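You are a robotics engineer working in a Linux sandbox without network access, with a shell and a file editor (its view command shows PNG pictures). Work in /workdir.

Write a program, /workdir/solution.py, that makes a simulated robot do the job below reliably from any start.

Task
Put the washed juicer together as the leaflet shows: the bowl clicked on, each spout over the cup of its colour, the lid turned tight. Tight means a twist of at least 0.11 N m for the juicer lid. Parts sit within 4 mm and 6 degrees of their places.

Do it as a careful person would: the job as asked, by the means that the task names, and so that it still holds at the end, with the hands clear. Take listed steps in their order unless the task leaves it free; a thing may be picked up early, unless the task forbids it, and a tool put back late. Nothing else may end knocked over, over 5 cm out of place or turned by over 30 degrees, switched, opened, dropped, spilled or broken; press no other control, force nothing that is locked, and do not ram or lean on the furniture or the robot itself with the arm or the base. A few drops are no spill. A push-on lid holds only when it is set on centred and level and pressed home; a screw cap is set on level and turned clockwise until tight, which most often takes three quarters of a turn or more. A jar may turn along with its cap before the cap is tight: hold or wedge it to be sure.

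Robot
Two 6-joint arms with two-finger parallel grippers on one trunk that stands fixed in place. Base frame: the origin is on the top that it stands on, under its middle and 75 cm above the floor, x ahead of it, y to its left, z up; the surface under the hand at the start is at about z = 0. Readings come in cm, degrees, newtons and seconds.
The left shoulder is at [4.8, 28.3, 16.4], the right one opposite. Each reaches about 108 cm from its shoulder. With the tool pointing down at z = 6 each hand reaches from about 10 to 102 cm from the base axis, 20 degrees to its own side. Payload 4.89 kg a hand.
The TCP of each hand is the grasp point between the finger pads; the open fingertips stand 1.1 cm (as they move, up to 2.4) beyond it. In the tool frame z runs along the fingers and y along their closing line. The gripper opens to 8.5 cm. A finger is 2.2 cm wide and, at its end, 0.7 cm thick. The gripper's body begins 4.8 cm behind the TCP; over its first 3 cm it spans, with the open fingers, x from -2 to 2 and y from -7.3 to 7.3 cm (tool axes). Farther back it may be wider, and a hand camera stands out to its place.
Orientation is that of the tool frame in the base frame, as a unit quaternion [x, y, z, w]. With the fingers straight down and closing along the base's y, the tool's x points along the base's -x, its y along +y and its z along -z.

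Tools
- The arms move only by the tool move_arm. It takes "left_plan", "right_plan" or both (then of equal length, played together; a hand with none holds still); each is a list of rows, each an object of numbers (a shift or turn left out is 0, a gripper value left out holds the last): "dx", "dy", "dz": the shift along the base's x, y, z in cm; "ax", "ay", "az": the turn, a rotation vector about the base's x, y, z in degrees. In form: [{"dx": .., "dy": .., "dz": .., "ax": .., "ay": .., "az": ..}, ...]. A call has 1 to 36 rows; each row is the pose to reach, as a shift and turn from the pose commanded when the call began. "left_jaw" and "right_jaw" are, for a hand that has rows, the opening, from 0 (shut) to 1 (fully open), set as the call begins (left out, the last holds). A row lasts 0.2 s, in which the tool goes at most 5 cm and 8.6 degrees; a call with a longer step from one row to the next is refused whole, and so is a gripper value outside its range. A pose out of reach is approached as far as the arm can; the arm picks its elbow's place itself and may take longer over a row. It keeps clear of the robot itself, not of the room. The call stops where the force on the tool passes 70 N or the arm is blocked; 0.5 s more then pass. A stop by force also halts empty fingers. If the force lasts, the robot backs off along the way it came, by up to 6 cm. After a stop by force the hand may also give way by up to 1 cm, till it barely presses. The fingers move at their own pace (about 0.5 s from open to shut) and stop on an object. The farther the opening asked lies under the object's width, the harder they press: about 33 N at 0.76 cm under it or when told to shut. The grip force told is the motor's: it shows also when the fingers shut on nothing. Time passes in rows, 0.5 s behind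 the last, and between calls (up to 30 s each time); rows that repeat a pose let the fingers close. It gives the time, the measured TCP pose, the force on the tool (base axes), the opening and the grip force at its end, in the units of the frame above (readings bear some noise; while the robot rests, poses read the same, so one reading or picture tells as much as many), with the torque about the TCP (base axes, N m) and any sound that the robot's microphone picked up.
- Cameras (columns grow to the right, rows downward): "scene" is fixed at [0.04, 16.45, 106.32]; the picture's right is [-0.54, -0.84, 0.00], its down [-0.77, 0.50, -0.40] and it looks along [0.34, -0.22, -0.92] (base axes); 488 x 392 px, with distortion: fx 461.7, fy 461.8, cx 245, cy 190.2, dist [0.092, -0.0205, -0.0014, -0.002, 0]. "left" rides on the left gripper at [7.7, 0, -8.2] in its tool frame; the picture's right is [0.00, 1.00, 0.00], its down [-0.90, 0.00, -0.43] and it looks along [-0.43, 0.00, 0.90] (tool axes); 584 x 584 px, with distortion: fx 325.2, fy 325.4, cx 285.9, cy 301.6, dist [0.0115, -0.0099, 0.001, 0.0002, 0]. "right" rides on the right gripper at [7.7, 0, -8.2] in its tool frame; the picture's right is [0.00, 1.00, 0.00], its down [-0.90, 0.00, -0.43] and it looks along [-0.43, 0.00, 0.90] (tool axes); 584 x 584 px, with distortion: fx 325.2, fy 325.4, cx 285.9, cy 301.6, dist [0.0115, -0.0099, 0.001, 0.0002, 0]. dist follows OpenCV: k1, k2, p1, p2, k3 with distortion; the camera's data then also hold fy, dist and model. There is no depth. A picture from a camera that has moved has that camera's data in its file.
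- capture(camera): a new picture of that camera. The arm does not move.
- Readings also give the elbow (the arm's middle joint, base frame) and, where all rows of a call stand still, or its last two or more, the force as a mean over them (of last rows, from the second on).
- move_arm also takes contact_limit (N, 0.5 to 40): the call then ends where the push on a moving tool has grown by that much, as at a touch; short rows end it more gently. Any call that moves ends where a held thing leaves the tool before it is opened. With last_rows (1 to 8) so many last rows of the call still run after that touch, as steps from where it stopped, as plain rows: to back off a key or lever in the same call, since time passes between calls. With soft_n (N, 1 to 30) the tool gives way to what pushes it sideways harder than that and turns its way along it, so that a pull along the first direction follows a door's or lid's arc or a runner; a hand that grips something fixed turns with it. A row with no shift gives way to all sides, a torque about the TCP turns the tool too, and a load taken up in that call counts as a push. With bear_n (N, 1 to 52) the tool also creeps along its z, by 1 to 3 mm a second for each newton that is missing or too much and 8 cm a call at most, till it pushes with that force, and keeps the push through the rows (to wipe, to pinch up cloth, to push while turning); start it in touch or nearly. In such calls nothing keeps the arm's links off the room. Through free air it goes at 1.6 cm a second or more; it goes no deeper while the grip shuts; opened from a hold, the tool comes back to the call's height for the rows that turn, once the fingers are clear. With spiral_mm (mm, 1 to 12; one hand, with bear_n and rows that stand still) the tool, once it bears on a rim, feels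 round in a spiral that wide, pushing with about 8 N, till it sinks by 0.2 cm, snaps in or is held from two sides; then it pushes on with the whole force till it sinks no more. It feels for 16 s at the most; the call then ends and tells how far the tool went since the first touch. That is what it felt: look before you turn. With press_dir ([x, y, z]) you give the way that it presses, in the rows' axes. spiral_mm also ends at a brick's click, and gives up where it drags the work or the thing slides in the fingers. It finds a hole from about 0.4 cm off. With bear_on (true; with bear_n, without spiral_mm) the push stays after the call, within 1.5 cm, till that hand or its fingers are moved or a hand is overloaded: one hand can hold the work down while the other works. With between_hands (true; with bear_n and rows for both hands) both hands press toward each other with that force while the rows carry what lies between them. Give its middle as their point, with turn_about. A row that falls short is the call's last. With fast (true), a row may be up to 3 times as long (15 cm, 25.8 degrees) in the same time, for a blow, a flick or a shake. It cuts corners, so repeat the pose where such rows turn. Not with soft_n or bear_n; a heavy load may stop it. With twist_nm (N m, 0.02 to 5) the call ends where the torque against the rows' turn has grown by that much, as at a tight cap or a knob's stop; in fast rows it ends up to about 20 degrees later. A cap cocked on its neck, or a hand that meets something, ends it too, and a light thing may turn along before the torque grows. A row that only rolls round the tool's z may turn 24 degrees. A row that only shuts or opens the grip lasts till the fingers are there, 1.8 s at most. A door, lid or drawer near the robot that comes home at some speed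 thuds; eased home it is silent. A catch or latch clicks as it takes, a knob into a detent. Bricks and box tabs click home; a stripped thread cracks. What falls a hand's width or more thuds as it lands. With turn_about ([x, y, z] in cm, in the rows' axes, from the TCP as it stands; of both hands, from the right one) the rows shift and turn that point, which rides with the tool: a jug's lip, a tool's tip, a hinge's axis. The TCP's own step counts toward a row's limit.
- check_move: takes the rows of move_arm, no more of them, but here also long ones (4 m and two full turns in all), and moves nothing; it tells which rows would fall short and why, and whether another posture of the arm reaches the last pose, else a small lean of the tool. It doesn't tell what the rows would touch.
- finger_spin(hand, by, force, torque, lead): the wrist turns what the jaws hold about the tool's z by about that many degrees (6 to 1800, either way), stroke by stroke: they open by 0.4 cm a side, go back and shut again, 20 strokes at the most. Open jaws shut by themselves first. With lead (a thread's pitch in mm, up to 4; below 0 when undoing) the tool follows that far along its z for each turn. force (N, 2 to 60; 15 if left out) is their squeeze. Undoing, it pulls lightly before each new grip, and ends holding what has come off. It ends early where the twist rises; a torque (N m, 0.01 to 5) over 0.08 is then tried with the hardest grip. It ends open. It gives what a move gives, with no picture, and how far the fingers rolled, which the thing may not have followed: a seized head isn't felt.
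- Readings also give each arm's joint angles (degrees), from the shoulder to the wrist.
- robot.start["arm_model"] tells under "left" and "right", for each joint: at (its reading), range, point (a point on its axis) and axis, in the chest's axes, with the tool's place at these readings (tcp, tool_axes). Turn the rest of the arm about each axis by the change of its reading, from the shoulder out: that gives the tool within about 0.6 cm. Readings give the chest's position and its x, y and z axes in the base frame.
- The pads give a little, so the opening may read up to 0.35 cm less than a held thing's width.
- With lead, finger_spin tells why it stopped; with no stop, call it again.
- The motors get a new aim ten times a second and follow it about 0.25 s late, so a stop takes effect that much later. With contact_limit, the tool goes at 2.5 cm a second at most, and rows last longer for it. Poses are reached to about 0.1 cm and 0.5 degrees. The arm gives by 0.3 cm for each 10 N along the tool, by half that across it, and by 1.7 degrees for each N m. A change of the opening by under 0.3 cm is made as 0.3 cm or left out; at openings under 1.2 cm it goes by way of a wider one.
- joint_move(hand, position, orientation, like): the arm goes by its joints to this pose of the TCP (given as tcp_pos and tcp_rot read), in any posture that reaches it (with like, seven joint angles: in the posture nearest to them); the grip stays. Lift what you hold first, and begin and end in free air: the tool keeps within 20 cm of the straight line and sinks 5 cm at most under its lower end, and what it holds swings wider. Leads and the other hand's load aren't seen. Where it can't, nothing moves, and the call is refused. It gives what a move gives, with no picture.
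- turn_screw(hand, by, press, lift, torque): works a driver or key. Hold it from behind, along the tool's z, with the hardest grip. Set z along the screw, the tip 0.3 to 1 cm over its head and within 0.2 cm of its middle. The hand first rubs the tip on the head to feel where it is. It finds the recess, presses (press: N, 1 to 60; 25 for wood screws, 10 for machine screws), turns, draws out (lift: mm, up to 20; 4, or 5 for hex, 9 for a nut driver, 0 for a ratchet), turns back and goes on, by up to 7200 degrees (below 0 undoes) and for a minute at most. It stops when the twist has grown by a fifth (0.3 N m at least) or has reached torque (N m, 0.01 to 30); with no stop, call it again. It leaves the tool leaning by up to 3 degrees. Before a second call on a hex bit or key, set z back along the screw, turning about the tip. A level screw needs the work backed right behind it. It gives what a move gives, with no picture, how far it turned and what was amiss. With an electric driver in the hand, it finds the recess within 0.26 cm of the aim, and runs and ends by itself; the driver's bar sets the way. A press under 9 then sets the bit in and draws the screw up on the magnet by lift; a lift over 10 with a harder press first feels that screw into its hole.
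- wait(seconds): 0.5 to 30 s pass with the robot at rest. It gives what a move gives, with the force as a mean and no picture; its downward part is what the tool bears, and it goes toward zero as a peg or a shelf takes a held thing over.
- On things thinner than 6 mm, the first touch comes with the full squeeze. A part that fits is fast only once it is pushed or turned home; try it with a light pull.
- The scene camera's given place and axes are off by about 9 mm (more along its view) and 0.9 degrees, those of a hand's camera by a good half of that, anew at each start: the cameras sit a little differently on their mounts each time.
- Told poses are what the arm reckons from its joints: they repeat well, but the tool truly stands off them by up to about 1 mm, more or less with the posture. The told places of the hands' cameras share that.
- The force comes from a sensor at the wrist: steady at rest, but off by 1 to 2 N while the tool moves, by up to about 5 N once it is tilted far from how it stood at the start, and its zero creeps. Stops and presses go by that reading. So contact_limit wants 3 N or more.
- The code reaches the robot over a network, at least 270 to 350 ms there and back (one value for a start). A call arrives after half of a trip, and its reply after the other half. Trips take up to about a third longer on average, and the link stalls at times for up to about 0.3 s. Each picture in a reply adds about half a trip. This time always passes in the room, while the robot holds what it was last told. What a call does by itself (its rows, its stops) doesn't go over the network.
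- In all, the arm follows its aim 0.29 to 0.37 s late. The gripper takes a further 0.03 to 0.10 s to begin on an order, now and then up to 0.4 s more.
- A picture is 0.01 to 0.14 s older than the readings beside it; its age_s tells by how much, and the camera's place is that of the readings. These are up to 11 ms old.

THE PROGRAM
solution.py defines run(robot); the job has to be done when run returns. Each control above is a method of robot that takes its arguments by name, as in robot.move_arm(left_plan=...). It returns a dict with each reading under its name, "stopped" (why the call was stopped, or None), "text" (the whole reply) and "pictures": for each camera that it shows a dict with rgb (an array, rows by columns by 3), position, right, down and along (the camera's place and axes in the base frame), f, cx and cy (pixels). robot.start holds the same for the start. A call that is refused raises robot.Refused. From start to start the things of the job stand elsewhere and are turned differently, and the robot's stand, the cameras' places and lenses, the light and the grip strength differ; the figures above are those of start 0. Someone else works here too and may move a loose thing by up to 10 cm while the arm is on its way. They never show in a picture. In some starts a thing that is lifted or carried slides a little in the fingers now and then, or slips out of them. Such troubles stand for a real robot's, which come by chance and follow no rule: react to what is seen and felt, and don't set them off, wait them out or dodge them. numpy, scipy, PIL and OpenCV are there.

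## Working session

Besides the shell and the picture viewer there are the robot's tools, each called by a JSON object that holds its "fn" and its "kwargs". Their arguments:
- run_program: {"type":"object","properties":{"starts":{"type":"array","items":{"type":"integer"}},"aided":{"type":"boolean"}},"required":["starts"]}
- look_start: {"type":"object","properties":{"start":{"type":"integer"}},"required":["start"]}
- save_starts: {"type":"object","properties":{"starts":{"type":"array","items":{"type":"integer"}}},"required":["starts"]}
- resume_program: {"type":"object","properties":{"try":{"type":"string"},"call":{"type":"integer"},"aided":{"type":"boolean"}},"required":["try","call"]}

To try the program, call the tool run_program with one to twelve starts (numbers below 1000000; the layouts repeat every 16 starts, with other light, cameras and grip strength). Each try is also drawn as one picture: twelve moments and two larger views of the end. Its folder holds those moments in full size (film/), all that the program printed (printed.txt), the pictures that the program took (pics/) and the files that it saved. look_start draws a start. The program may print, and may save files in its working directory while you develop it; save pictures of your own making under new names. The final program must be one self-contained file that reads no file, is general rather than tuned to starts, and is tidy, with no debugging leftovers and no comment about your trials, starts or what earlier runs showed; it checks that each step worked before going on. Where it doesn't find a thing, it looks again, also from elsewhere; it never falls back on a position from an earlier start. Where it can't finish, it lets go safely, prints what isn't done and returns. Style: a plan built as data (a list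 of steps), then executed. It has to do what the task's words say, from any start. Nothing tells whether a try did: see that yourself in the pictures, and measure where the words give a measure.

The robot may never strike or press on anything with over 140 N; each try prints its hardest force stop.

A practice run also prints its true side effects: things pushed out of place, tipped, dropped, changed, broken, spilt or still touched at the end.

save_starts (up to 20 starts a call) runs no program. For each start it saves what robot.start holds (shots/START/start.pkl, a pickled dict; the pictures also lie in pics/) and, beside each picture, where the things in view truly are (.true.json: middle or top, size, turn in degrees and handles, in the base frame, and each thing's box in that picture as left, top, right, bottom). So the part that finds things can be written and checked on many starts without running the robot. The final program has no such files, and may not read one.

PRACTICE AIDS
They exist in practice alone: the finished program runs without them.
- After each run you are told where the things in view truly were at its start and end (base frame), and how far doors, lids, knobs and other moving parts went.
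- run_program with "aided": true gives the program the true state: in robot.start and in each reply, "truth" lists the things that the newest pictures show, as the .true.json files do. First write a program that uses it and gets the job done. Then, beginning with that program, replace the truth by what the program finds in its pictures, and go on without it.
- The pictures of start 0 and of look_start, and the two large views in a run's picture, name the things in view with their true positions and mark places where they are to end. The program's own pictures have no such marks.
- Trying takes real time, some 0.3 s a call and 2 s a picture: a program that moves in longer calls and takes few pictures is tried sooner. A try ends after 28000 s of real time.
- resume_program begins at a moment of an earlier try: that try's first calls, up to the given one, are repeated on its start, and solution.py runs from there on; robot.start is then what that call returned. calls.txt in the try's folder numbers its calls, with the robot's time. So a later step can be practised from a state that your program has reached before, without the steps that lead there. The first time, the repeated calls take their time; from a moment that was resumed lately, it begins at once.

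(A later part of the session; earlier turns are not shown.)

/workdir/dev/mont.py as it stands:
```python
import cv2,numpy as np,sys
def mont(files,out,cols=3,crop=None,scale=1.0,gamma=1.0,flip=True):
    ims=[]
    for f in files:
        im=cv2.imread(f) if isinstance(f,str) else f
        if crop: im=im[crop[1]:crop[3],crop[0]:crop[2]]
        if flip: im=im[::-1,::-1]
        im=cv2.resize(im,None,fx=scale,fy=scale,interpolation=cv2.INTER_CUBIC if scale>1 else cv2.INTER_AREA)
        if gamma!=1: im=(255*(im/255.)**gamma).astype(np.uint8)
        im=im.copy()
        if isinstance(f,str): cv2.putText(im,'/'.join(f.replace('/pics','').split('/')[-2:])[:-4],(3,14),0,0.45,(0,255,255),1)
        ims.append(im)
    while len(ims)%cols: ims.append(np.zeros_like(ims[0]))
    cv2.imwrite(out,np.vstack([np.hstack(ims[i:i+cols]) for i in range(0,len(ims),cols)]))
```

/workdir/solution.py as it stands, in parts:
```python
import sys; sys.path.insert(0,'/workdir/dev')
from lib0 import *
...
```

{"fn": "run_program", "kwargs": {"starts": [0], "aided": true}}

```text
start 0: the program ran to its end; ended at 187 s after 126 calls; force stops 0; side effects: none; picture: runs/005_start0/film.png
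truly, at the start (base frame, cm): juicer base middle [33.4, -3.9, 5.5], turned 9.0 degrees; juice cup middle [26.4, -24.6, 3.4], turned 61.0 degrees; pulp cup middle [45.8, -39.1, 3.4], turned -90.0 degrees; juice sieve middle [36.6, -37.6, 1.4], turned -90.0 degrees; hopper middle [30.3, 32.1, 2.1], turned -15.0 degrees; strainer basket middle [24.3, -38.7, 4.1], turned 40.0 degrees; auger middle [32.4, 20.7, 4.1], turned -93.0 degrees; pusher middle [23.4, 22.5, 4.4], turned -93.0 degrees; juicing bowl middle [43.7, 27.6, 4.2], turned -93.0 degrees; juicer lid middle [43.1, -24.8, 4.2], turned -90.0 degrees; square bowl middle [54.1, 52.7, 17.1], turned -78.0 degrees; square bowl middle [62.8, 35.2, 2.2], turned -113.0 degrees; teal tray middle [35.2, 28.0, 0.6], turned -93.0 degrees; juicer leaflet middle [61.8, -29.7, 13.3], turned -90.0 degrees; wire rack middle [59.2, 59.9, 8.6], turned -90.0 degrees; blue tray middle [34.8, -30.6, 0.6], turned -90.0 degrees
truly, at the end (base frame, cm): juicer base middle [33.4, -3.9, 5.5], turned 9.0 degrees; juice cup middle [26.4, -24.6, 3.4], turned 61.0 degrees; pulp cup middle [45.8, -39.1, 3.4], turned -90.0 degrees; juice sieve middle [36.6, -37.6, 1.4], turned -90.0 degrees; hopper middle [30.3, 32.1, 2.1], turned -15.0 degrees; strainer basket middle [24.3, -38.7, 4.1], turned 40.0 degrees; pusher middle [23.4, 22.5, 4.4], turned -93.0 degrees; juicing bowl middle [43.7, 27.6, 4.2], turned -93.0 degrees; juicer lid middle [43.1, -24.8, 4.2], turned -90.0 degrees; blue tray middle [34.8, -30.6, 0.6], turned -90.0 degrees; juicer leaflet middle [61.8, -29.7, 13.3], turned -90.0 degrees; square bowl middle [54.1, 52.7, 17.1], turned -78.0 degrees; teal tray middle [35.2, 28.0, 0.6], turned -93.0 degrees
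right 0 [28.9, 10.6, 0.0, 96.0, 83.7, 78.0, 26.2] None
right 0 [40.4, -5.4, 0.0, 115.0, 109.5, 89.8, 40.5] None
right 60 [35.7, -7.7, 0.0, 117.1, 109.4, 89.7, -24.1] None
right 120 [33.1, -4.4, 0.0, 114.2, 109.6, 89.9, -86.9] None
right 90 [46.9, 9.6, 0.0, 97.4, 91.8, 104.2, -41.3] None
right -60 [42.0, -0.5, 0.0, 110.5, 110.1, 90.0, 102.0] None
right -120 [39.2, 2.4, 0.0, 107.5, 109.7, 89.9, 159.2] None
right -90 [24.9, -13.0, 0.0, 125.7, 121.5, 71.4, 116.4] None
right 0 [45.4, -12.1, 0.0, 104.6, 92.5, 90.1, 45.3] None
right 0 [64.5, -9.6, 0.0, 131.7, 135.7, 116.2, 61.4] None
left 0 [35.6, 18.0, 0.0, 86.9, 83.5, 75.5, 32.6] None
left 0 [47.4, 4.0, 0.0, 105.8, 110.1, 89.8, 47.4] None
left 60 [48.3, 9.0, 0.0, 100.2, 109.1, 89.9, 108.5] None
left 120 [45.5, 11.2, 0.0, 97.5, 108.6, 89.7, 165.2] None
left 90 [34.8, -3.5, 0.0, 118.6, 127.0, 73.4, 126.6] None
left -60 [43.6, 1.7, 0.0, 108.2, 110.1, 89.9, -16.2] None
left -120 [41.0, 4.4, 0.0, 105.5, 109.8, 90.3, -78.9] None
left -90 [51.8, 18.8, 0.0, 85.5, 88.1, 102.5, -36.5] None
left 0 [52.1, -1.9, 0.0, 95.8, 93.9, 90.0, 52.2] None
left 0 [69.1, 1.6, 0.0, 120.9, 134.0, 117.6, 66.5] None
```

```bash
cd /workdir; cat runs/005_start0/printed.txt
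```

```text
right 0 [28.9, 10.6, 0.0, 96.0, 83.7, 78.0, 26.2] None
right 0 [40.4, -5.4, 0.0, 115.0, 109.5, 89.8, 40.5] None
right 60 [35.7, -7.7, 0.0, 117.1, 109.4, 89.7, -24.1] None
right 120 [33.1, -4.4, 0.0, 114.2, 109.6, 89.9, -86.9] None
right 90 [46.9, 9.6, 0.0, 97.4, 91.8, 104.2, -41.3] None
right -60 [42.0, -0.5, 0.0, 110.5, 110.1, 90.0, 102.0] None
right -120 [39.2, 2.4, 0.0, 107.5, 109.7, 89.9, 159.2] None
right -90 [24.9, -13.0, 0.0, 125.7, 121.5, 71.4, 116.4] None
right 0 [45.4, -12.1, 0.0, 104.6, 92.5, 90.1, 45.3] None
right 0 [64.5, -9.6, 0.0, 131.7, 135.7, 116.2, 61.4] None
left 0 [35.6, 18.0, 0.0, 86.9, 83.5, 75.5, 32.6] None
left 0 [47.4, 4.0, 0.0, 105.8, 110.1, 89.8, 47.4] None
left 60 [48.3, 9.0, 0.0, 100.2, 109.1, 89.9, 108.5] None
left 120 [45.5, 11.2, 0.0, 97.5, 108.6, 89.7, 165.2] None
left 90 [34.8, -3.5, 0.0, 118.6, 127.0, 73.4, 126.6] None
left -60 [43.6, 1.7, 0.0, 108.2, 110.1, 89.9, -16.2] None
left -120 [41.0, 4.4, 0.0, 105.5, 109.8, 90.3, -78.9] None
left -90 [51.8, 18.8, 0.0, 85.5, 88.1, 102.5, -36.5] None
left 0 [52.1, -1.9, 0.0, 95.8, 93.9, 90.0, 52.2] None
left 0 [69.1, 1.6, 0.0, 120.9, 134.0, 117.6, 66.5] None
```

```bash
cd /workdir; ls -l --time-style=full-iso runs/005_start0/*.pkl | awk '{print $7,$9}' | sort | head -50; ls -ld --time-style=full-iso runs/* shots pics/*
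```

```text
10:14:57.184173204 runs/005_start0/cal_right_0.pkl
10:15:07.919884122 runs/005_start0/cal_right_1.pkl
10:15:19.883275058 runs/005_start0/cal_right_2.pkl
10:15:32.772544325 runs/005_start0/cal_right_3.pkl
10:15:41.294448894 runs/005_start0/cal_right_4.pkl
10:15:56.885723166 runs/005_start0/cal_right_5.pkl
10:16:11.287470097 runs/005_start0/cal_right_6.pkl
10:16:19.827851513 runs/005_start0/cal_right_7.pkl
10:16:27.098367187 runs/005_start0/cal_right_8.pkl
10:16:37.646614715 runs/005_start0/cal_right_9.pkl
10:16:53.735391599 runs/005_start0/low_right_0.pkl
10:17:09.494626342 runs/005_start0/low_right_1.pkl
10:17:26.031163443 runs/005_start0/low_right_2.pkl
10:17:36.159558746 runs/005_start0/low_right_3.pkl
10:17:54.391133393 runs/005_start0/low_right_4.pkl
10:18:05.543114443 runs/005_start0/low_right_5.pkl
10:18:15.456626383 runs/005_start0/cal_left_0.pkl
10:18:19.712410404 runs/005_start0/cal_left_1.pkl
10:18:32.445856499 runs/005_start0/cal_left_2.pkl
10:18:45.330730849 runs/005_start0/cal_left_3.pkl
10:18:53.448668525 runs/005_start0/cal_left_4.pkl
10:19:09.587464814 runs/005_start0/cal_left_5.pkl
10:19:23.655528517 runs/005_start0/cal_left_6.pkl
10:19:31.858705281 runs/005_start0/cal_left_7.pkl
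10:19:41.600920508 runs/005_start0/cal_left_8.pkl
10:19:54.444538816 runs/005_start0/cal_left_9.pkl
10:20:15.719531008 runs/005_start0/low_left_0.pkl
10:20:27.992310986 runs/005_start0/low_left_1.pkl
10:20:40.855167553 runs/005_start0/low_left_2.pkl
10:21:00.114069691 runs/005_start0/low_left_3.pkl
10:21:14.852752763 runs/005_start0/tmp.pkl
10:21:19.609624822 runs/005_start0/low_left_4.pkl
-rw-r--r--  1 agent agent 1995301 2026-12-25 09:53:44.571044600 +0000 pics/a.png
-rw-r--r--  1 agent agent 1579705 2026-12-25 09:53:44.779044610 +0000 pics/lb.png
-rw-r--r--  1 agent agent 1587336 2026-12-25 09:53:44.711044606 +0000 pics/lm.png
-rw-r--r--  1 agent agent 1674810 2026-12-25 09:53:44.643044603 +0000 pics/lt.png
-rw-r--r--  1 agent agent 2298510 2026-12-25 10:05:48.191079193 +0000 pics/m0.png
-rw-r--r--  1 agent agent 2243981 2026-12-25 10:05:48.351079201 +0000 pics/m1.png
-rw-r--r--  1 agent agent 2344683 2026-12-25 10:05:48.519079209 +0000 pics/m2.png
-rw-r--r--  1 agent agent 2848197 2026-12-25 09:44:11.463017201 +0000 pics/sc0.png
-rw-r--r--  1 agent agent 2703228 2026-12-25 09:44:11.579017207 +0000 pics/sc1.png
-rw-r--r--  1 agent agent 2776177 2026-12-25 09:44:11.691017212 +0000 pics/sc2.png
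drwxr-xr-x  3 agent agent    4096 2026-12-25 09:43:57.727016545 +0000 runs/002_start1
drwxr-xr-x  4 agent agent    4096 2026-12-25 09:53:31.875043993 +0000 runs/003_start0
drwxr-xr-x  4 agent agent    4096 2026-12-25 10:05:30.823078363 +0000 runs/004_start0
drwxr-xr-x  4 agent agent    4096 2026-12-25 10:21:41.635124774 +0000 runs/005_start0
drwxr-xr-x 18 agent agent    4096 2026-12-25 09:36:05.462993968 +0000 shots
```

```bash
cd /workdir; python3 -c "
import sys; sys.path.insert(0,'dev')
from mont import mont
d='runs/005_start0/'
mont([d+f'low_right_{i}.png' for i in (0,2,3,4,5)]+[d+f'low_left_{i}.png' for i in (0,1,2,3)],f'pics/m0.png',crop=(146,130,426,410),scale=2.0,gamma=0.7)
"
```

```text
(no output)
```

View /workdir/pics/m0.png

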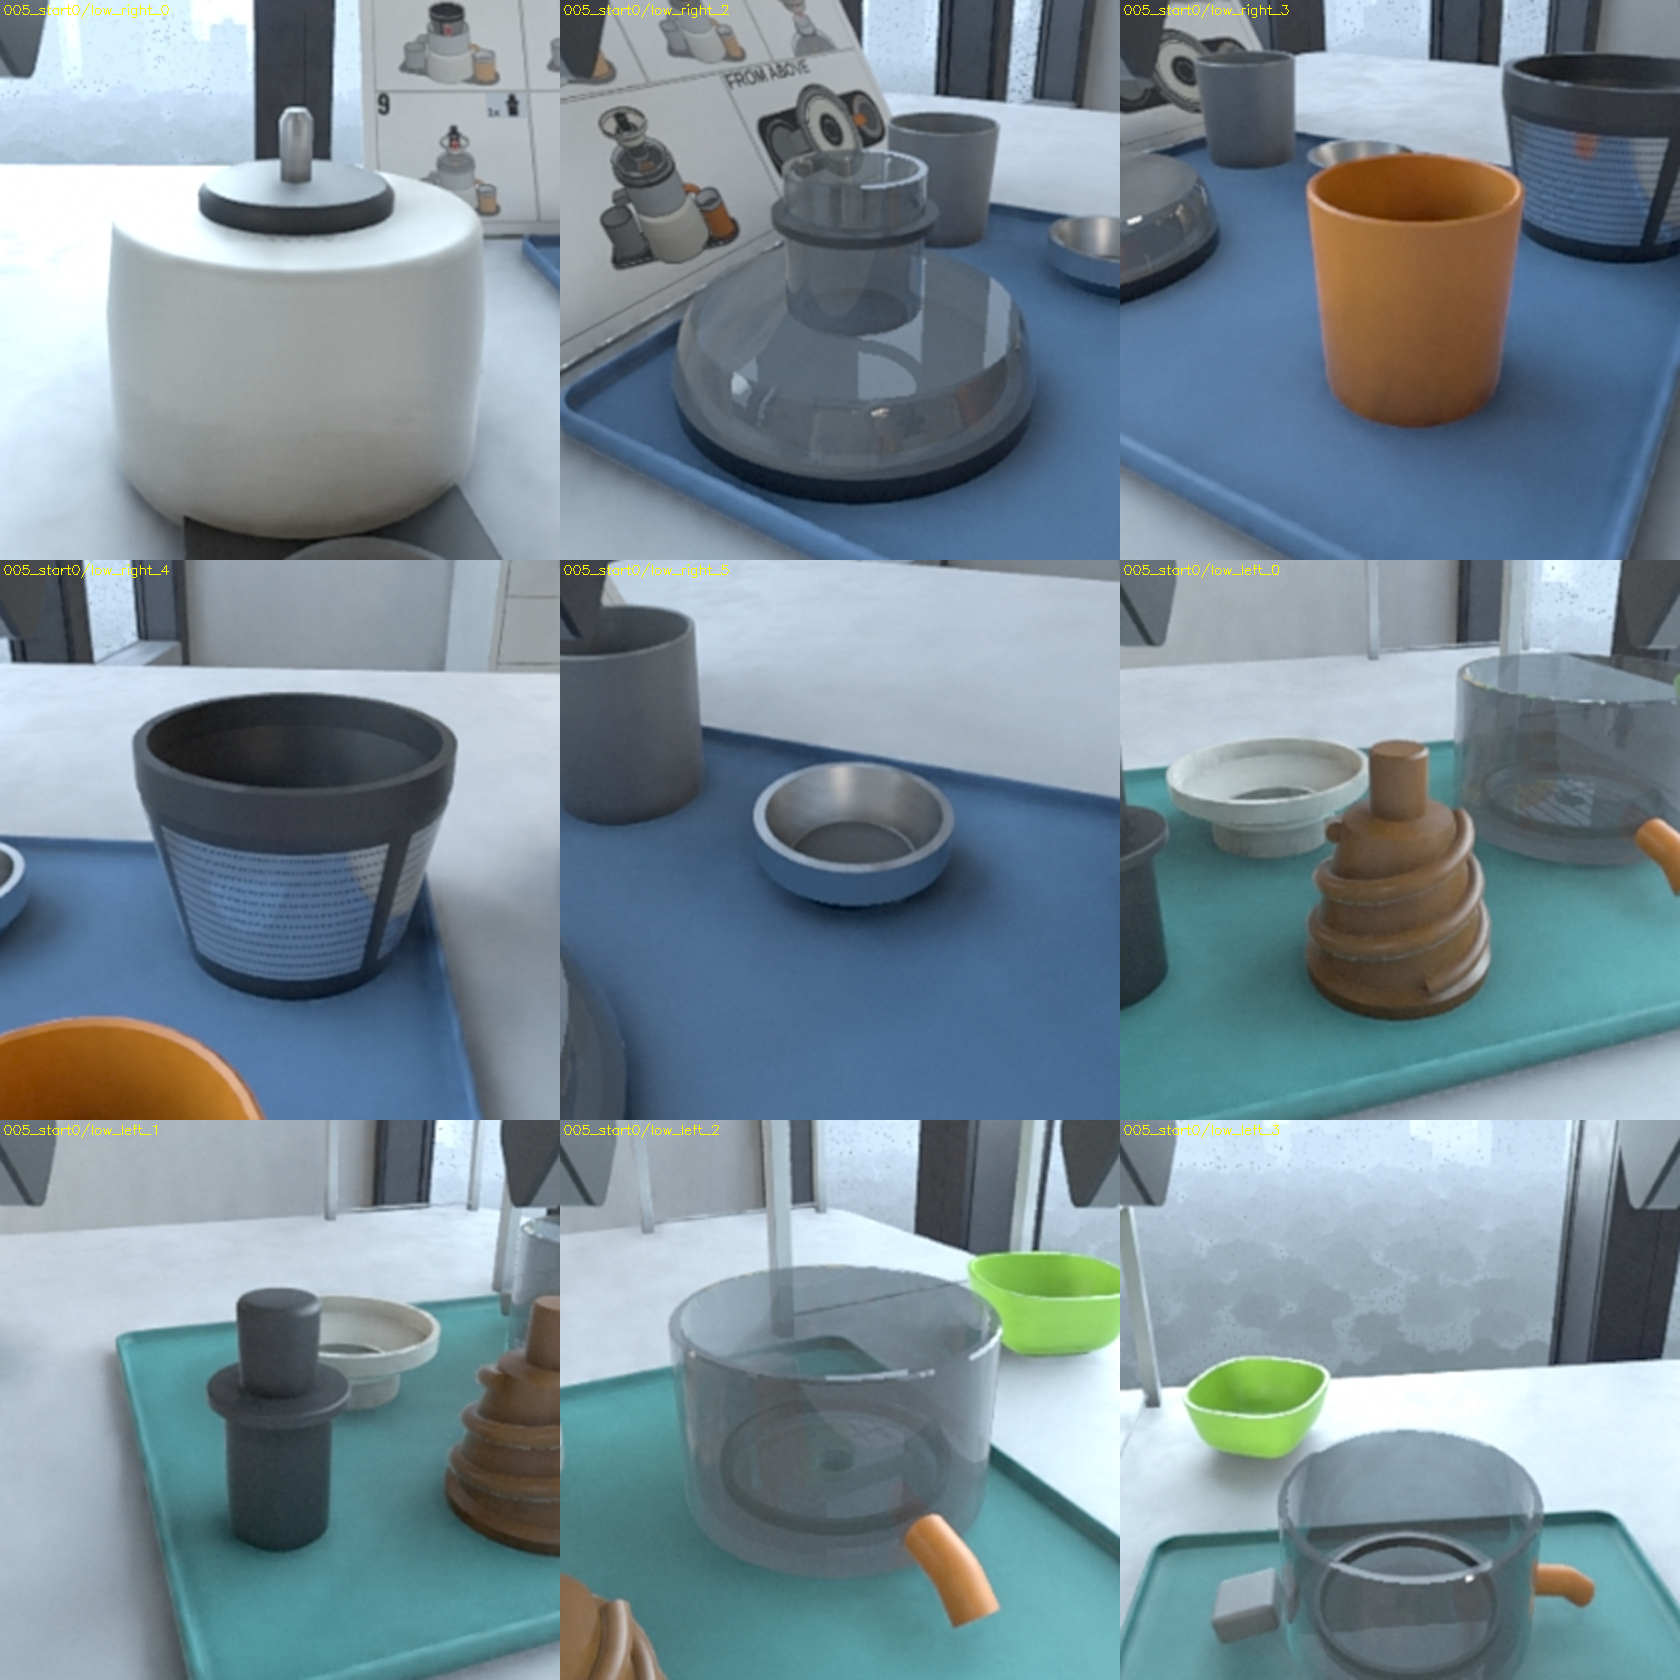

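```bash
cd /workdir; python3 -c "
import sys; sys.path.insert(0,'dev')
from mont import mont
d='runs/005_start0/'
mont([d+f'cal_right_{i}.png' for i in (0,1,2,3,4,9)],f'pics/m0.png',crop=(126,130,446,450),scale=2.0,gamma=1)
mont([f'shots/{i}/pics/000_right.png' for i in range(1,16,1)],f'pics/m1.png',cols=5,crop=(0,0,584,300),scale=0.68,gamma=1)
"
```

```text
(no output)
```

View /workdir/pics/m0.png

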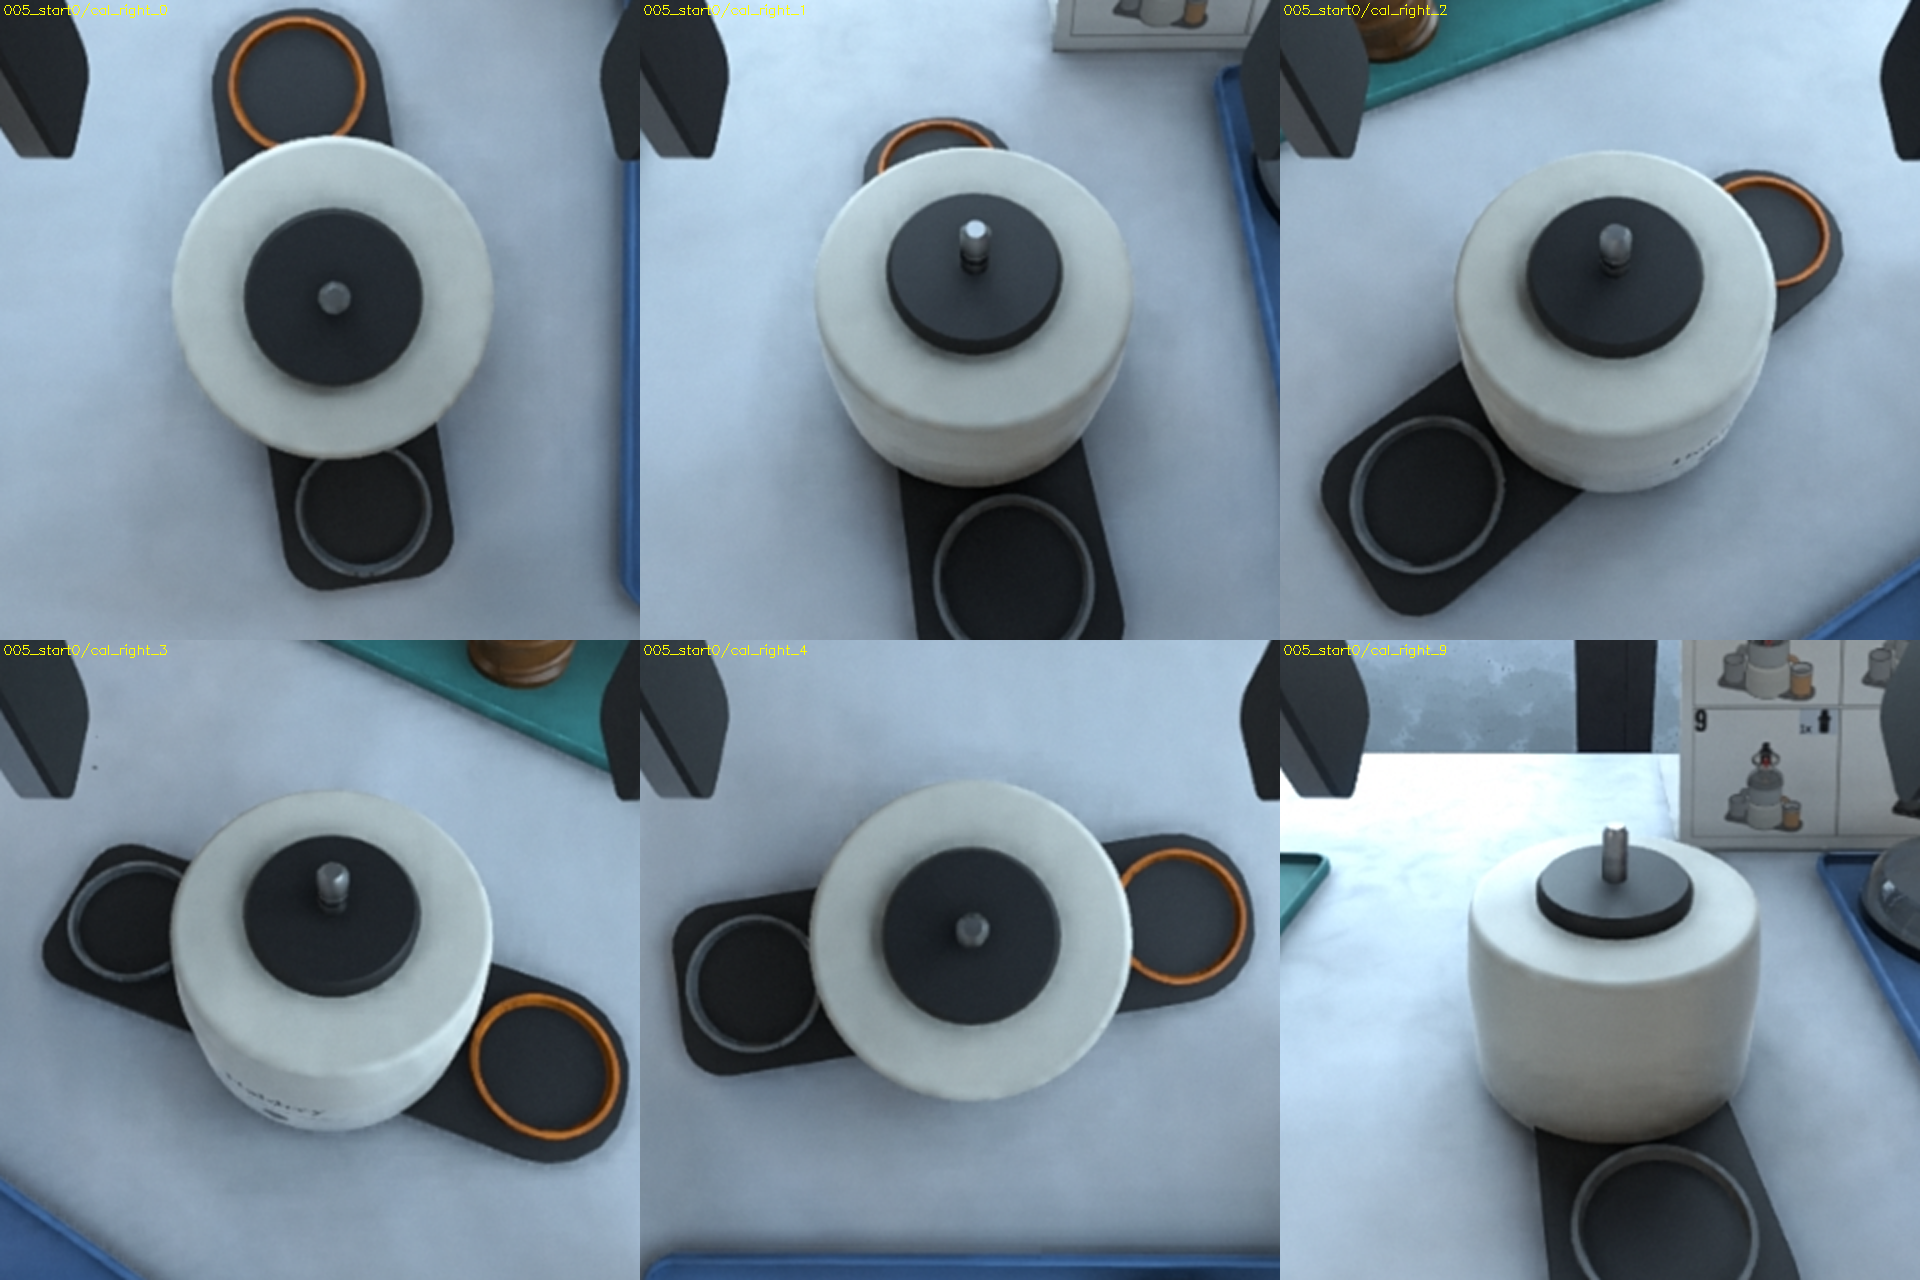

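View /workdir/pics/m1.png

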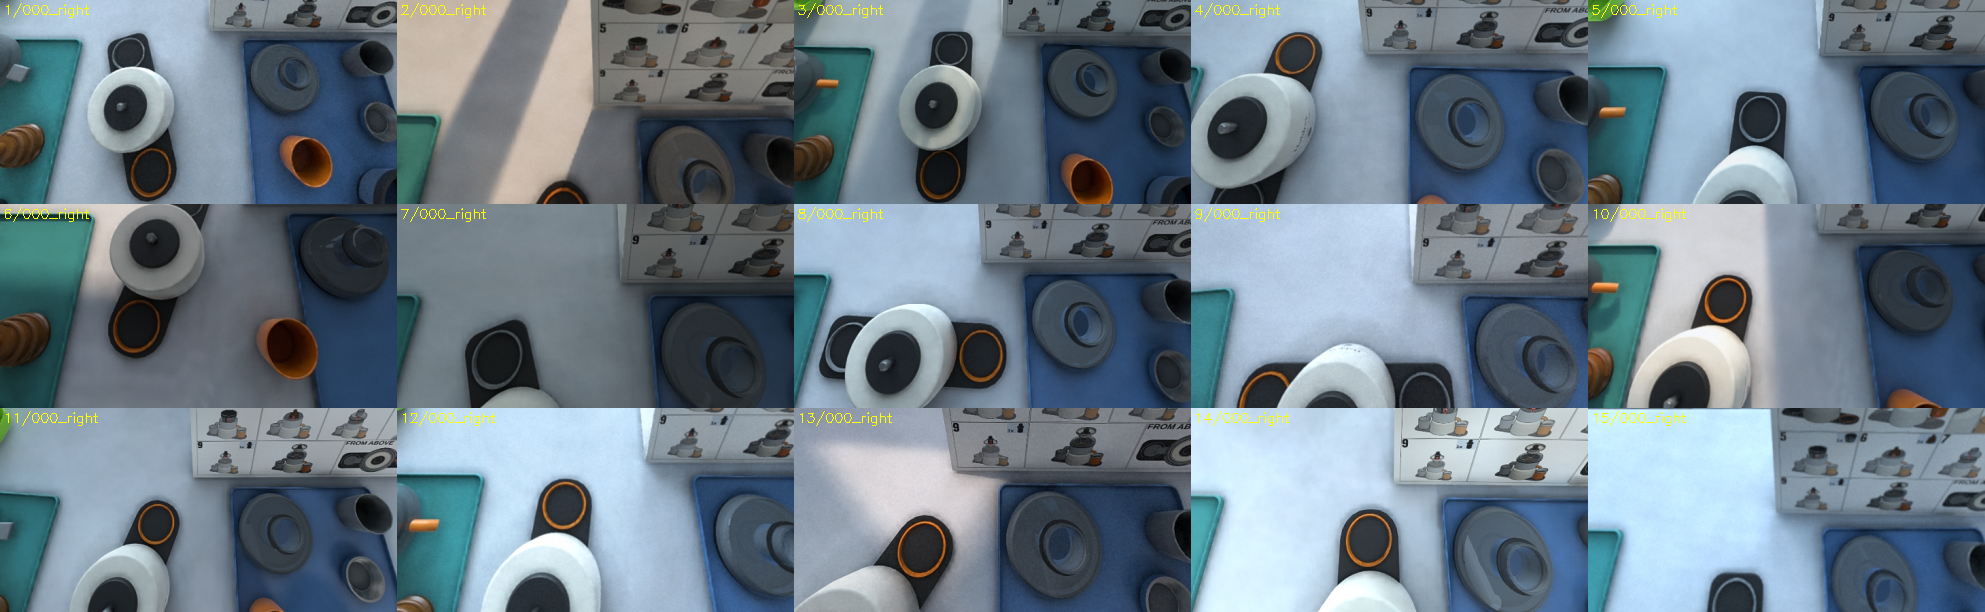

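View /workdir/runs/005_start0/film.png

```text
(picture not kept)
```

```bash
cd /workdir; cat > dev/geo0.py <<'EOF'
"""measuring tools (offline)"""
import numpy as np, cv2, pickle
from scipy.spatial.transform import Rotation as Rot
from scipy.optimize import least_squares
class View:
    def __init__(s,p,mount):
        s.p=p; s.mount=mount
        s.rgb=p['rgb']; s.img=cv2.GaussianBlur(np.sqrt(p['rgb'].astype(np.float32)/255),(0,0),0.7)
        R=np.array([p['right'],p['down'],p['along']]).T
        s.R0=Rot.from_matrix(R).as_matrix(); s.c0=np.array(p['position'])
    def pose(s,m=None):
        m=s.mount if m is None else m
        return s.c0+s.R0@m[:3], s.R0@Rot.from_rotvec(m[3:],degrees=True).as_matrix()
    def proj(s,P,m=None):
        c,R=s.pose(m); q=(P-c)@R; x=q[...,0]/q[...,2]; y=q[...,1]/q[...,2]
        k1,k2,p1,p2,k3=s.p['dist']; r2=x*x+y*y; k=1+r2*(k1+r2*(k2+r2*k3))
        return np.stack([s.p['f']*(x*k+2*p1*x*y+p2*(r2+2*x*x))+s.p['cx'], s.p['fy']*(y*k+p1*(r2+2*y*y)+2*p2*x*y)+s.p['cy']],-1)
    def ray(s,uv):
        p=s.p;K=np.array([[p['f'],0,p['cx']],[0,p['fy'],p['cy']],[0,0,1]])
        xy=cv2.undistortPoints(np.array(uv,float).reshape(-1,1,2),K,np.array(p['dist'])).reshape(-1,2)
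        c,R=s.pose(); return c,np.c_[xy,np.ones(len(xy))]@R.T
    def edges(s,uv,n,reach,pol=None):
        o=np.arange(-reach-0.5,reach+0.51,0.5); t=np.c_[-n[:,1],n[:,0]]
        prof=0
        for k in (-1,0,1):
            m=(uv[:,None]+o[None,:,None]*n[:,None]+k*t[:,None]).astype(np.float32)
            prof=prof+cv2.remap(s.img,m,None,cv2.INTER_CUBIC)/3
        d=prof[:,2:]-prof[:,:-2]; g=np.linalg.norm(d,axis=2); o=o[1:-1]
        if pol is not None: g=g*((d.sum(2)*pol[:,None])>=0)
        pk=(g[:,1:-1]>=g[:,:-2])&(g[:,1:-1]>g[:,2:])
        sc=pk*g[:,1:-1]*np.exp(-0.5*(o[1:-1]/reach)**2)
        i=sc.argmax(1)+1; j=np.arange(len(uv))
        a,b,c=g[j,i-1],g[j,i],g[j,i+1]
        off=o[i]+0.25*(a-c)/np.minimum(a-2*b+c,-1e-9)
        return off,b*(sc.max(1)>0)
def load(f,mount): return View(pickle.load(open(f,'rb')),mount)
def raster(sec):
    im=np.zeros((1200,700),np.uint8); cv2.fillPoly(im,[np.round(np.array(sec)*100).astype(np.int32)],1); return im>0
def inside(ras,P):
    r=(np.hypot(P[...,0],P[...,1])*100).astype(int); z=np.floor(P[...,2]*100).astype(int)
    ok=(r<700)&(z>=0)&(z<1200)
    return ok&ras[z.clip(0,1199),r.clip(0,699)]
def visible(ras,P,cam):
    d=cam-P; d/=np.linalg.norm(d,axis=1)[:,None]
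    s=np.arange(0.25,14,0.08)
    return ~inside(ras,P[:,None]+s[None,:,None]*d[:,None]).any(1)
def circ(r,z,x=0,n=72):
    a=np.arange(n)*2*np.pi/n
    return np.c_[x+r*np.cos(a),r*np.sin(a),np.full(n,z)],np.c_[-np.sin(a),np.cos(a),0*a]
EOF
cat > dev/m1.py <<'EOF'
import sys; sys.path.insert(0,'/workdir/dev')
from geo0 import *
from mont import mont
d='/workdir/runs/005_start0/'
M={'right':np.zeros(6),'left':np.zeros(6)}
V=[(h,load(d+f'cal_{h}_{i}.pkl',M[h])) for h in M for i in range(10)]
# centre-based first pass: hub blob, orange ring
names=['hr','hz','hr0','hz0','ox','or_out','or_in','oz','gx','hw','pz','xe']
G=dict(hr=3.1,hz=8.8,hr0=3.1,hz0=8.0,ox=10.3,or_out=3.3,or_in=2.95,oz=0.6,gx=-10.3,hw=4.0,pz=0.3,xe=-13.5)
body=[(0,0),(6.2,0),(6.2,5.5),(5.8,8),(3.05,8),(3.05,8.75),(0,8.75)]
ras=raster(body)
def pts(G):
    L=[circ(G['hr'],G['hz']),circ(G['hr0'],G['hz0']),circ(G['or_out'],G['oz'],G['ox']),circ(G['or_in'],G['oz'],G['ox']),circ(G['or_out'],G['oz'],G['gx']),circ(G['or_in'],G['oz'],G['gx'])]
    pol=[1,1,-1,1,-1,1]
    for sg in (1,-1):
        x=np.r_[np.linspace(-11,-5.5,12),np.linspace(5.5,9,8)]
        L.append((np.c_[x,0*x+sg*G['hw'],0*x+G['pz']],np.tile([-sg,0,0.],(20,1)))); pol.append(1)
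    y=np.linspace(-1.5,1.5,8); L.append((np.c_[0*y+G['xe'],y,0*y+G['pz']],np.tile([0,-1.,0],(8,1)))); pol.append(1)
    return np.vstack([l[0] for l in L]),np.vstack([l[1] for l in L]),np.concatenate([np.full(len(l[0]),i) for i,l in enumerate(L)]),np.concatenate([np.full(len(l[0]),p) for p,l in zip(pol,L)])
B={h:np.array([33.4,-3.9,9.0]) for h in M}
def W(P,b): return P@Rot.from_euler('z',b[2],degrees=True).as_matrix().T+[b[0],b[1],0]
for it,reach in enumerate([12,9,6,4,3,2,2,2,2]):
    P,T,idx,pol=pts(G); obs=[]
    for h,v in V:
        b=B[h]; cam=(v.pose()[0]-[b[0],b[1],0])@Rot.from_euler('z',b[2],degrees=True).as_matrix()
        vis=visible(ras,P,cam)
        facing=(P[:,:2]*(cam[:2]-P[:,:2])).sum(1)>0
        vis&=~((idx==0)&facing)&~((idx==1)&~facing)
        if it<3: vis&=(idx<2)|(idx>5)
        uv=v.proj(W(P,b)); t=v.proj(W(P+0.01*T,b))-uv; t/=np.linalg.norm(t,axis=1)[:,None]
        n=np.c_[-t[:,1],t[:,0]]
        vis&=(uv>5).all(1)&(uv<578).all(1)
        k=np.where(vis)[0]; off,g=v.edges(uv[k],n[k],reach,pol[k]); ok=g>0.02
        obs.append((k[ok],n[k][ok],(uv[k]+off[:,None]*n[k])[ok]))
    free=names if it>=3 else []
    def unpack(x):
        return {'right':x[:6],'left':x[6:12]},{'right':x[12:15],'left':x[15:18]},dict(G,**dict(zip(free,x[18:])))
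    def res(x):
        m,b,g=unpack(x); P=pts(g)[0]
        return np.concatenate([((v.proj(W(P[k],b[h]),m[h])-uv)*n).sum(1) for (h,v),(k,n,uv) in zip(V,obs)])
    x0=np.r_[M['right'],M['left'],B['right'],B['left'],[G[k] for k in free]]
    s=least_squares(res,x0,loss='cauchy',f_scale=max(0.4,reach/5))
    m,B,G=unpack(s.x)
    for h in M: M[h][:]=m[h]
    print(reach,np.median(abs(s.fun)).round(3),{h:M[h].round(2) for h in M},{h:B[h].round(2) for h in M})
print({k:round(float(v),2) for k,v in G.items()})
print([round(float(np.median(abs(((v.proj(W(pts(G)[0][k],B[h]))-uv)*n).sum(1)))),2) for (h,v),(k,n,uv) in zip(V,obs)])
pickle.dump(M,open('/workdir/dev/mount0.pkl','wb'))
ims=[]
for (h,v),(k,n,uv) in list(zip(V,obs))[0:20:4]+[list(zip(V,obs))[9]]:
    im=cv2.resize(v.rgb[:,:,::-1],None,fx=2,fy=2,interpolation=cv2.INTER_CUBIC)
    for q in v.proj(W(pts(G)[0][k],B[h])): im[int(round(q[1]*2+.5)),int(round(q[0]*2+.5))]=(0,255,0)
    ims.append(im)
mont(ims,'/workdir/pics/m0.png',crop=(252,260,892,900))
EOF
time python3 dev/m1.py
```

```text
12 0.602 {'right': array([ 0.3 , -0.08,  0.35, -0.55,  0.3 , -0.98]), 'left': array([-0.02, -0.12, -1.15,  0.17,  0.01,  0.61])} {'right': array([33.41, -4.1 , 10.19]), 'left': array([33.47, -4.04,  8.73])}
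9 0.483 {'right': array([ 0.3 , -0.06,  0.58, -0.51,  0.32,  0.35]), 'left': array([-0.03, -0.13, -1.17,  0.15,  0.02,  0.62])} {'right': array([33.39, -4.1 ,  8.89]), 'left': array([33.47, -4.04,  8.73])}
6 0.431 {'right': array([ 0.3 , -0.09,  0.52, -0.58,  0.33,  0.22]), 'left': array([-0.02, -0.17, -1.25,  0.06,  0.01,  0.68])} {'right': array([33.4 , -4.1 ,  9.03]), 'left': array([33.48, -4.04,  8.69])}
4 0.201 {'right': array([ 0.31,  0.04,  1.19, -0.12,  0.26, -0.66]), 'left': array([-0.03, -0.01, -0.57,  0.52, -0.01, -0.27])} {'right': array([33.4 , -4.1 ,  9.91]), 'left': array([33.49, -4.04,  9.67])}
3 0.163 {'right': array([ 0.31,  0.01,  1.23, -0.19,  0.26, -0.72]), 'left': array([-0.06, -0.02, -0.5 ,  0.49,  0.05, -0.35])} {'right': array([33.4 , -4.1 ,  9.98]), 'left': array([33.48, -4.04,  9.75])}
2 0.147 {'right': array([ 0.31, -0.  ,  1.25, -0.21,  0.26, -0.76]), 'left': array([-0.06, -0.02, -0.48,  0.49,  0.05, -0.37])} {'right': array([33.4 , -4.1 , 10.01]), 'left': array([33.48, -4.04,  9.76])}
2 0.144 {'right': array([ 0.3 , -0.  ,  1.25, -0.21,  0.27, -0.75]), 'left': array([-0.06, -0.02, -0.48,  0.49,  0.05, -0.35])} {'right': array([33.4, -4.1, 10. ]), 'left': array([33.48, -4.04,  9.75])}
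2 0.145 {'right': array([ 0.3 , -0.  ,  1.25, -0.2 ,  0.27, -0.75]), 'left': array([-0.07, -0.03, -0.48,  0.48,  0.05, -0.35])} {'right': array([33.4 , -4.1 , 10.01]), 'left': array([33.48, -4.04,  9.75])}
2 0.143 {'right': array([ 0.31, -0.  ,  1.26, -0.21,  0.27, -0.76]), 'left': array([-0.06, -0.03, -0.48,  0.48,  0.05, -0.36])} {'right': array([33.4 , -4.1 , 10.01]), 'left': array([33.48, -4.04,  9.75])}
{'hr': -161.22, 'hz': 541.49, 'hr0': 3.05, 'hz0': 7.98, 'ox': 9.74, 'or_out': 3.11, 'or_in': 2.83, 'oz': 1.11, 'gx': -9.74, 'hw': 3.98, 'pz': 0.51, 'xe': -13.43}
[0.17, 0.17, 0.14, 0.15, 0.11, 0.13, 0.13, 0.13, 0.21, 0.47, 0.15, 0.21, 0.12, 0.15, 0.08, 0.09, 0.15, 0.11, 0.17, 0.19]
real	0m3.982s
user	0m6.665s
sys	0m0.235s
```

```bash
cd /workdir; python3 - <<'EOF'
s=open('dev/m1.py').read()
s=s.replace("# centre-based","""d4='/workdir/runs/004_start0/'
V+=[('right',load(d4+n+'.pkl',M['right'])) for n in ['base_v','base_top','base_side']]+[('right',load(d+'low_right_0.pkl',M['right']))]
p0=pickle.load(open('/workdir/shots/0/start.pkl','rb'))['pictures']
V+=[(h,View(p0[h],M[h])) for h in M]
V+=[('right',load(d4+n+'.pkl',M['right'])) for n in ['juice_v','juice_top','juice_side']]+[('left',load(d4+n+'.pkl',M['left'])) for n in ['auger_v','auger_top','auger_side']]
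# centre-based""")
s=s.replace("G=dict(hr=3.1,hz=8.8,hr0=3.1,hz0=8.0,ox=10.3,or_out=3.3,or_in=2.95,oz=0.6,gx=-10.3,hw=4.0,pz=0.3,xe=-13.5)","G=dict(hr=3.1,hz=8.7,hr0=3.05,hz0=8.0,ox=9.75,or_out=3.15,or_in=2.85,oz=1.0,gx=-9.75,hw=4.0,pz=0.5,xe=-13.5); G0=dict(G)")
s=s.replace("(3.05,8),(3.05,8.75),(0,8.75)","(2.9,7.9),(2.9,8.5),(0,8.5)").replace("(5.8,8)","(5.8,7.9)")
s=s.replace("in zip(V,obs)])\n    x0","in zip(V,obs)]+[[(g[k]-G0[k])*2 for k in free]])\n    x0")
s=s.replace("k=np.where(vis)[0]; off","vis&=((W(P,b)-v.pose()[0])@v.pose()[1])[:,2]>5; vis&=(uv[:,1]<360)|(abs(uv[:,0]-286)<100); vis[0]|=~vis.any()\n        k=np.where(vis)[0]; off")
open('dev/m1.py','w').write(s)
EOF
python3 dev/m1.py 2>&1 | tail -5
```

```text
2 0.173 {'right': array([ 0.39,  0.04,  1.13, -0.15,  0.08, -0.15]), 'left': array([-0.01, -0.02, -0.63,  0.48, -0.05, -0.1 ])} {'right': array([33.4 , -4.1 ,  9.37]), 'left': array([33.49, -4.04,  9.47])}
2 0.171 {'right': array([ 0.39,  0.04,  1.13, -0.15,  0.08, -0.15]), 'left': array([-0.01, -0.02, -0.63,  0.48, -0.05, -0.1 ])} {'right': array([33.4 , -4.1 ,  9.37]), 'left': array([33.49, -4.04,  9.47])}
2 0.172 {'right': array([ 0.39,  0.04,  1.13, -0.15,  0.08, -0.15]), 'left': array([-0.01, -0.02, -0.63,  0.48, -0.05, -0.1 ])} {'right': array([33.4 , -4.1 ,  9.37]), 'left': array([33.49, -4.04,  9.47])}
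{'hr': 3.07, 'hz': 8.41, 'hr0': 3.06, 'hz0': 7.98, 'ox': 9.79, 'or_out': 3.12, 'or_in': 2.85, 'oz': 1.09, 'gx': -9.79, 'hw': 3.99, 'pz': 0.54, 'xe': -13.48}
[0.16, 0.17, 0.14, 0.22, 0.17, 0.13, 0.16, 0.15, 0.36, 0.48, 0.2, 0.25, 0.15, 0.13, 0.13, 0.08, 0.14, 0.1, 0.16, 0.17, 0.3, 0.1, 0.34, 0.34, 0.24, 0.22, 0.11, 0.16, 0.2, 0.33, 0.35, 0.43]
```

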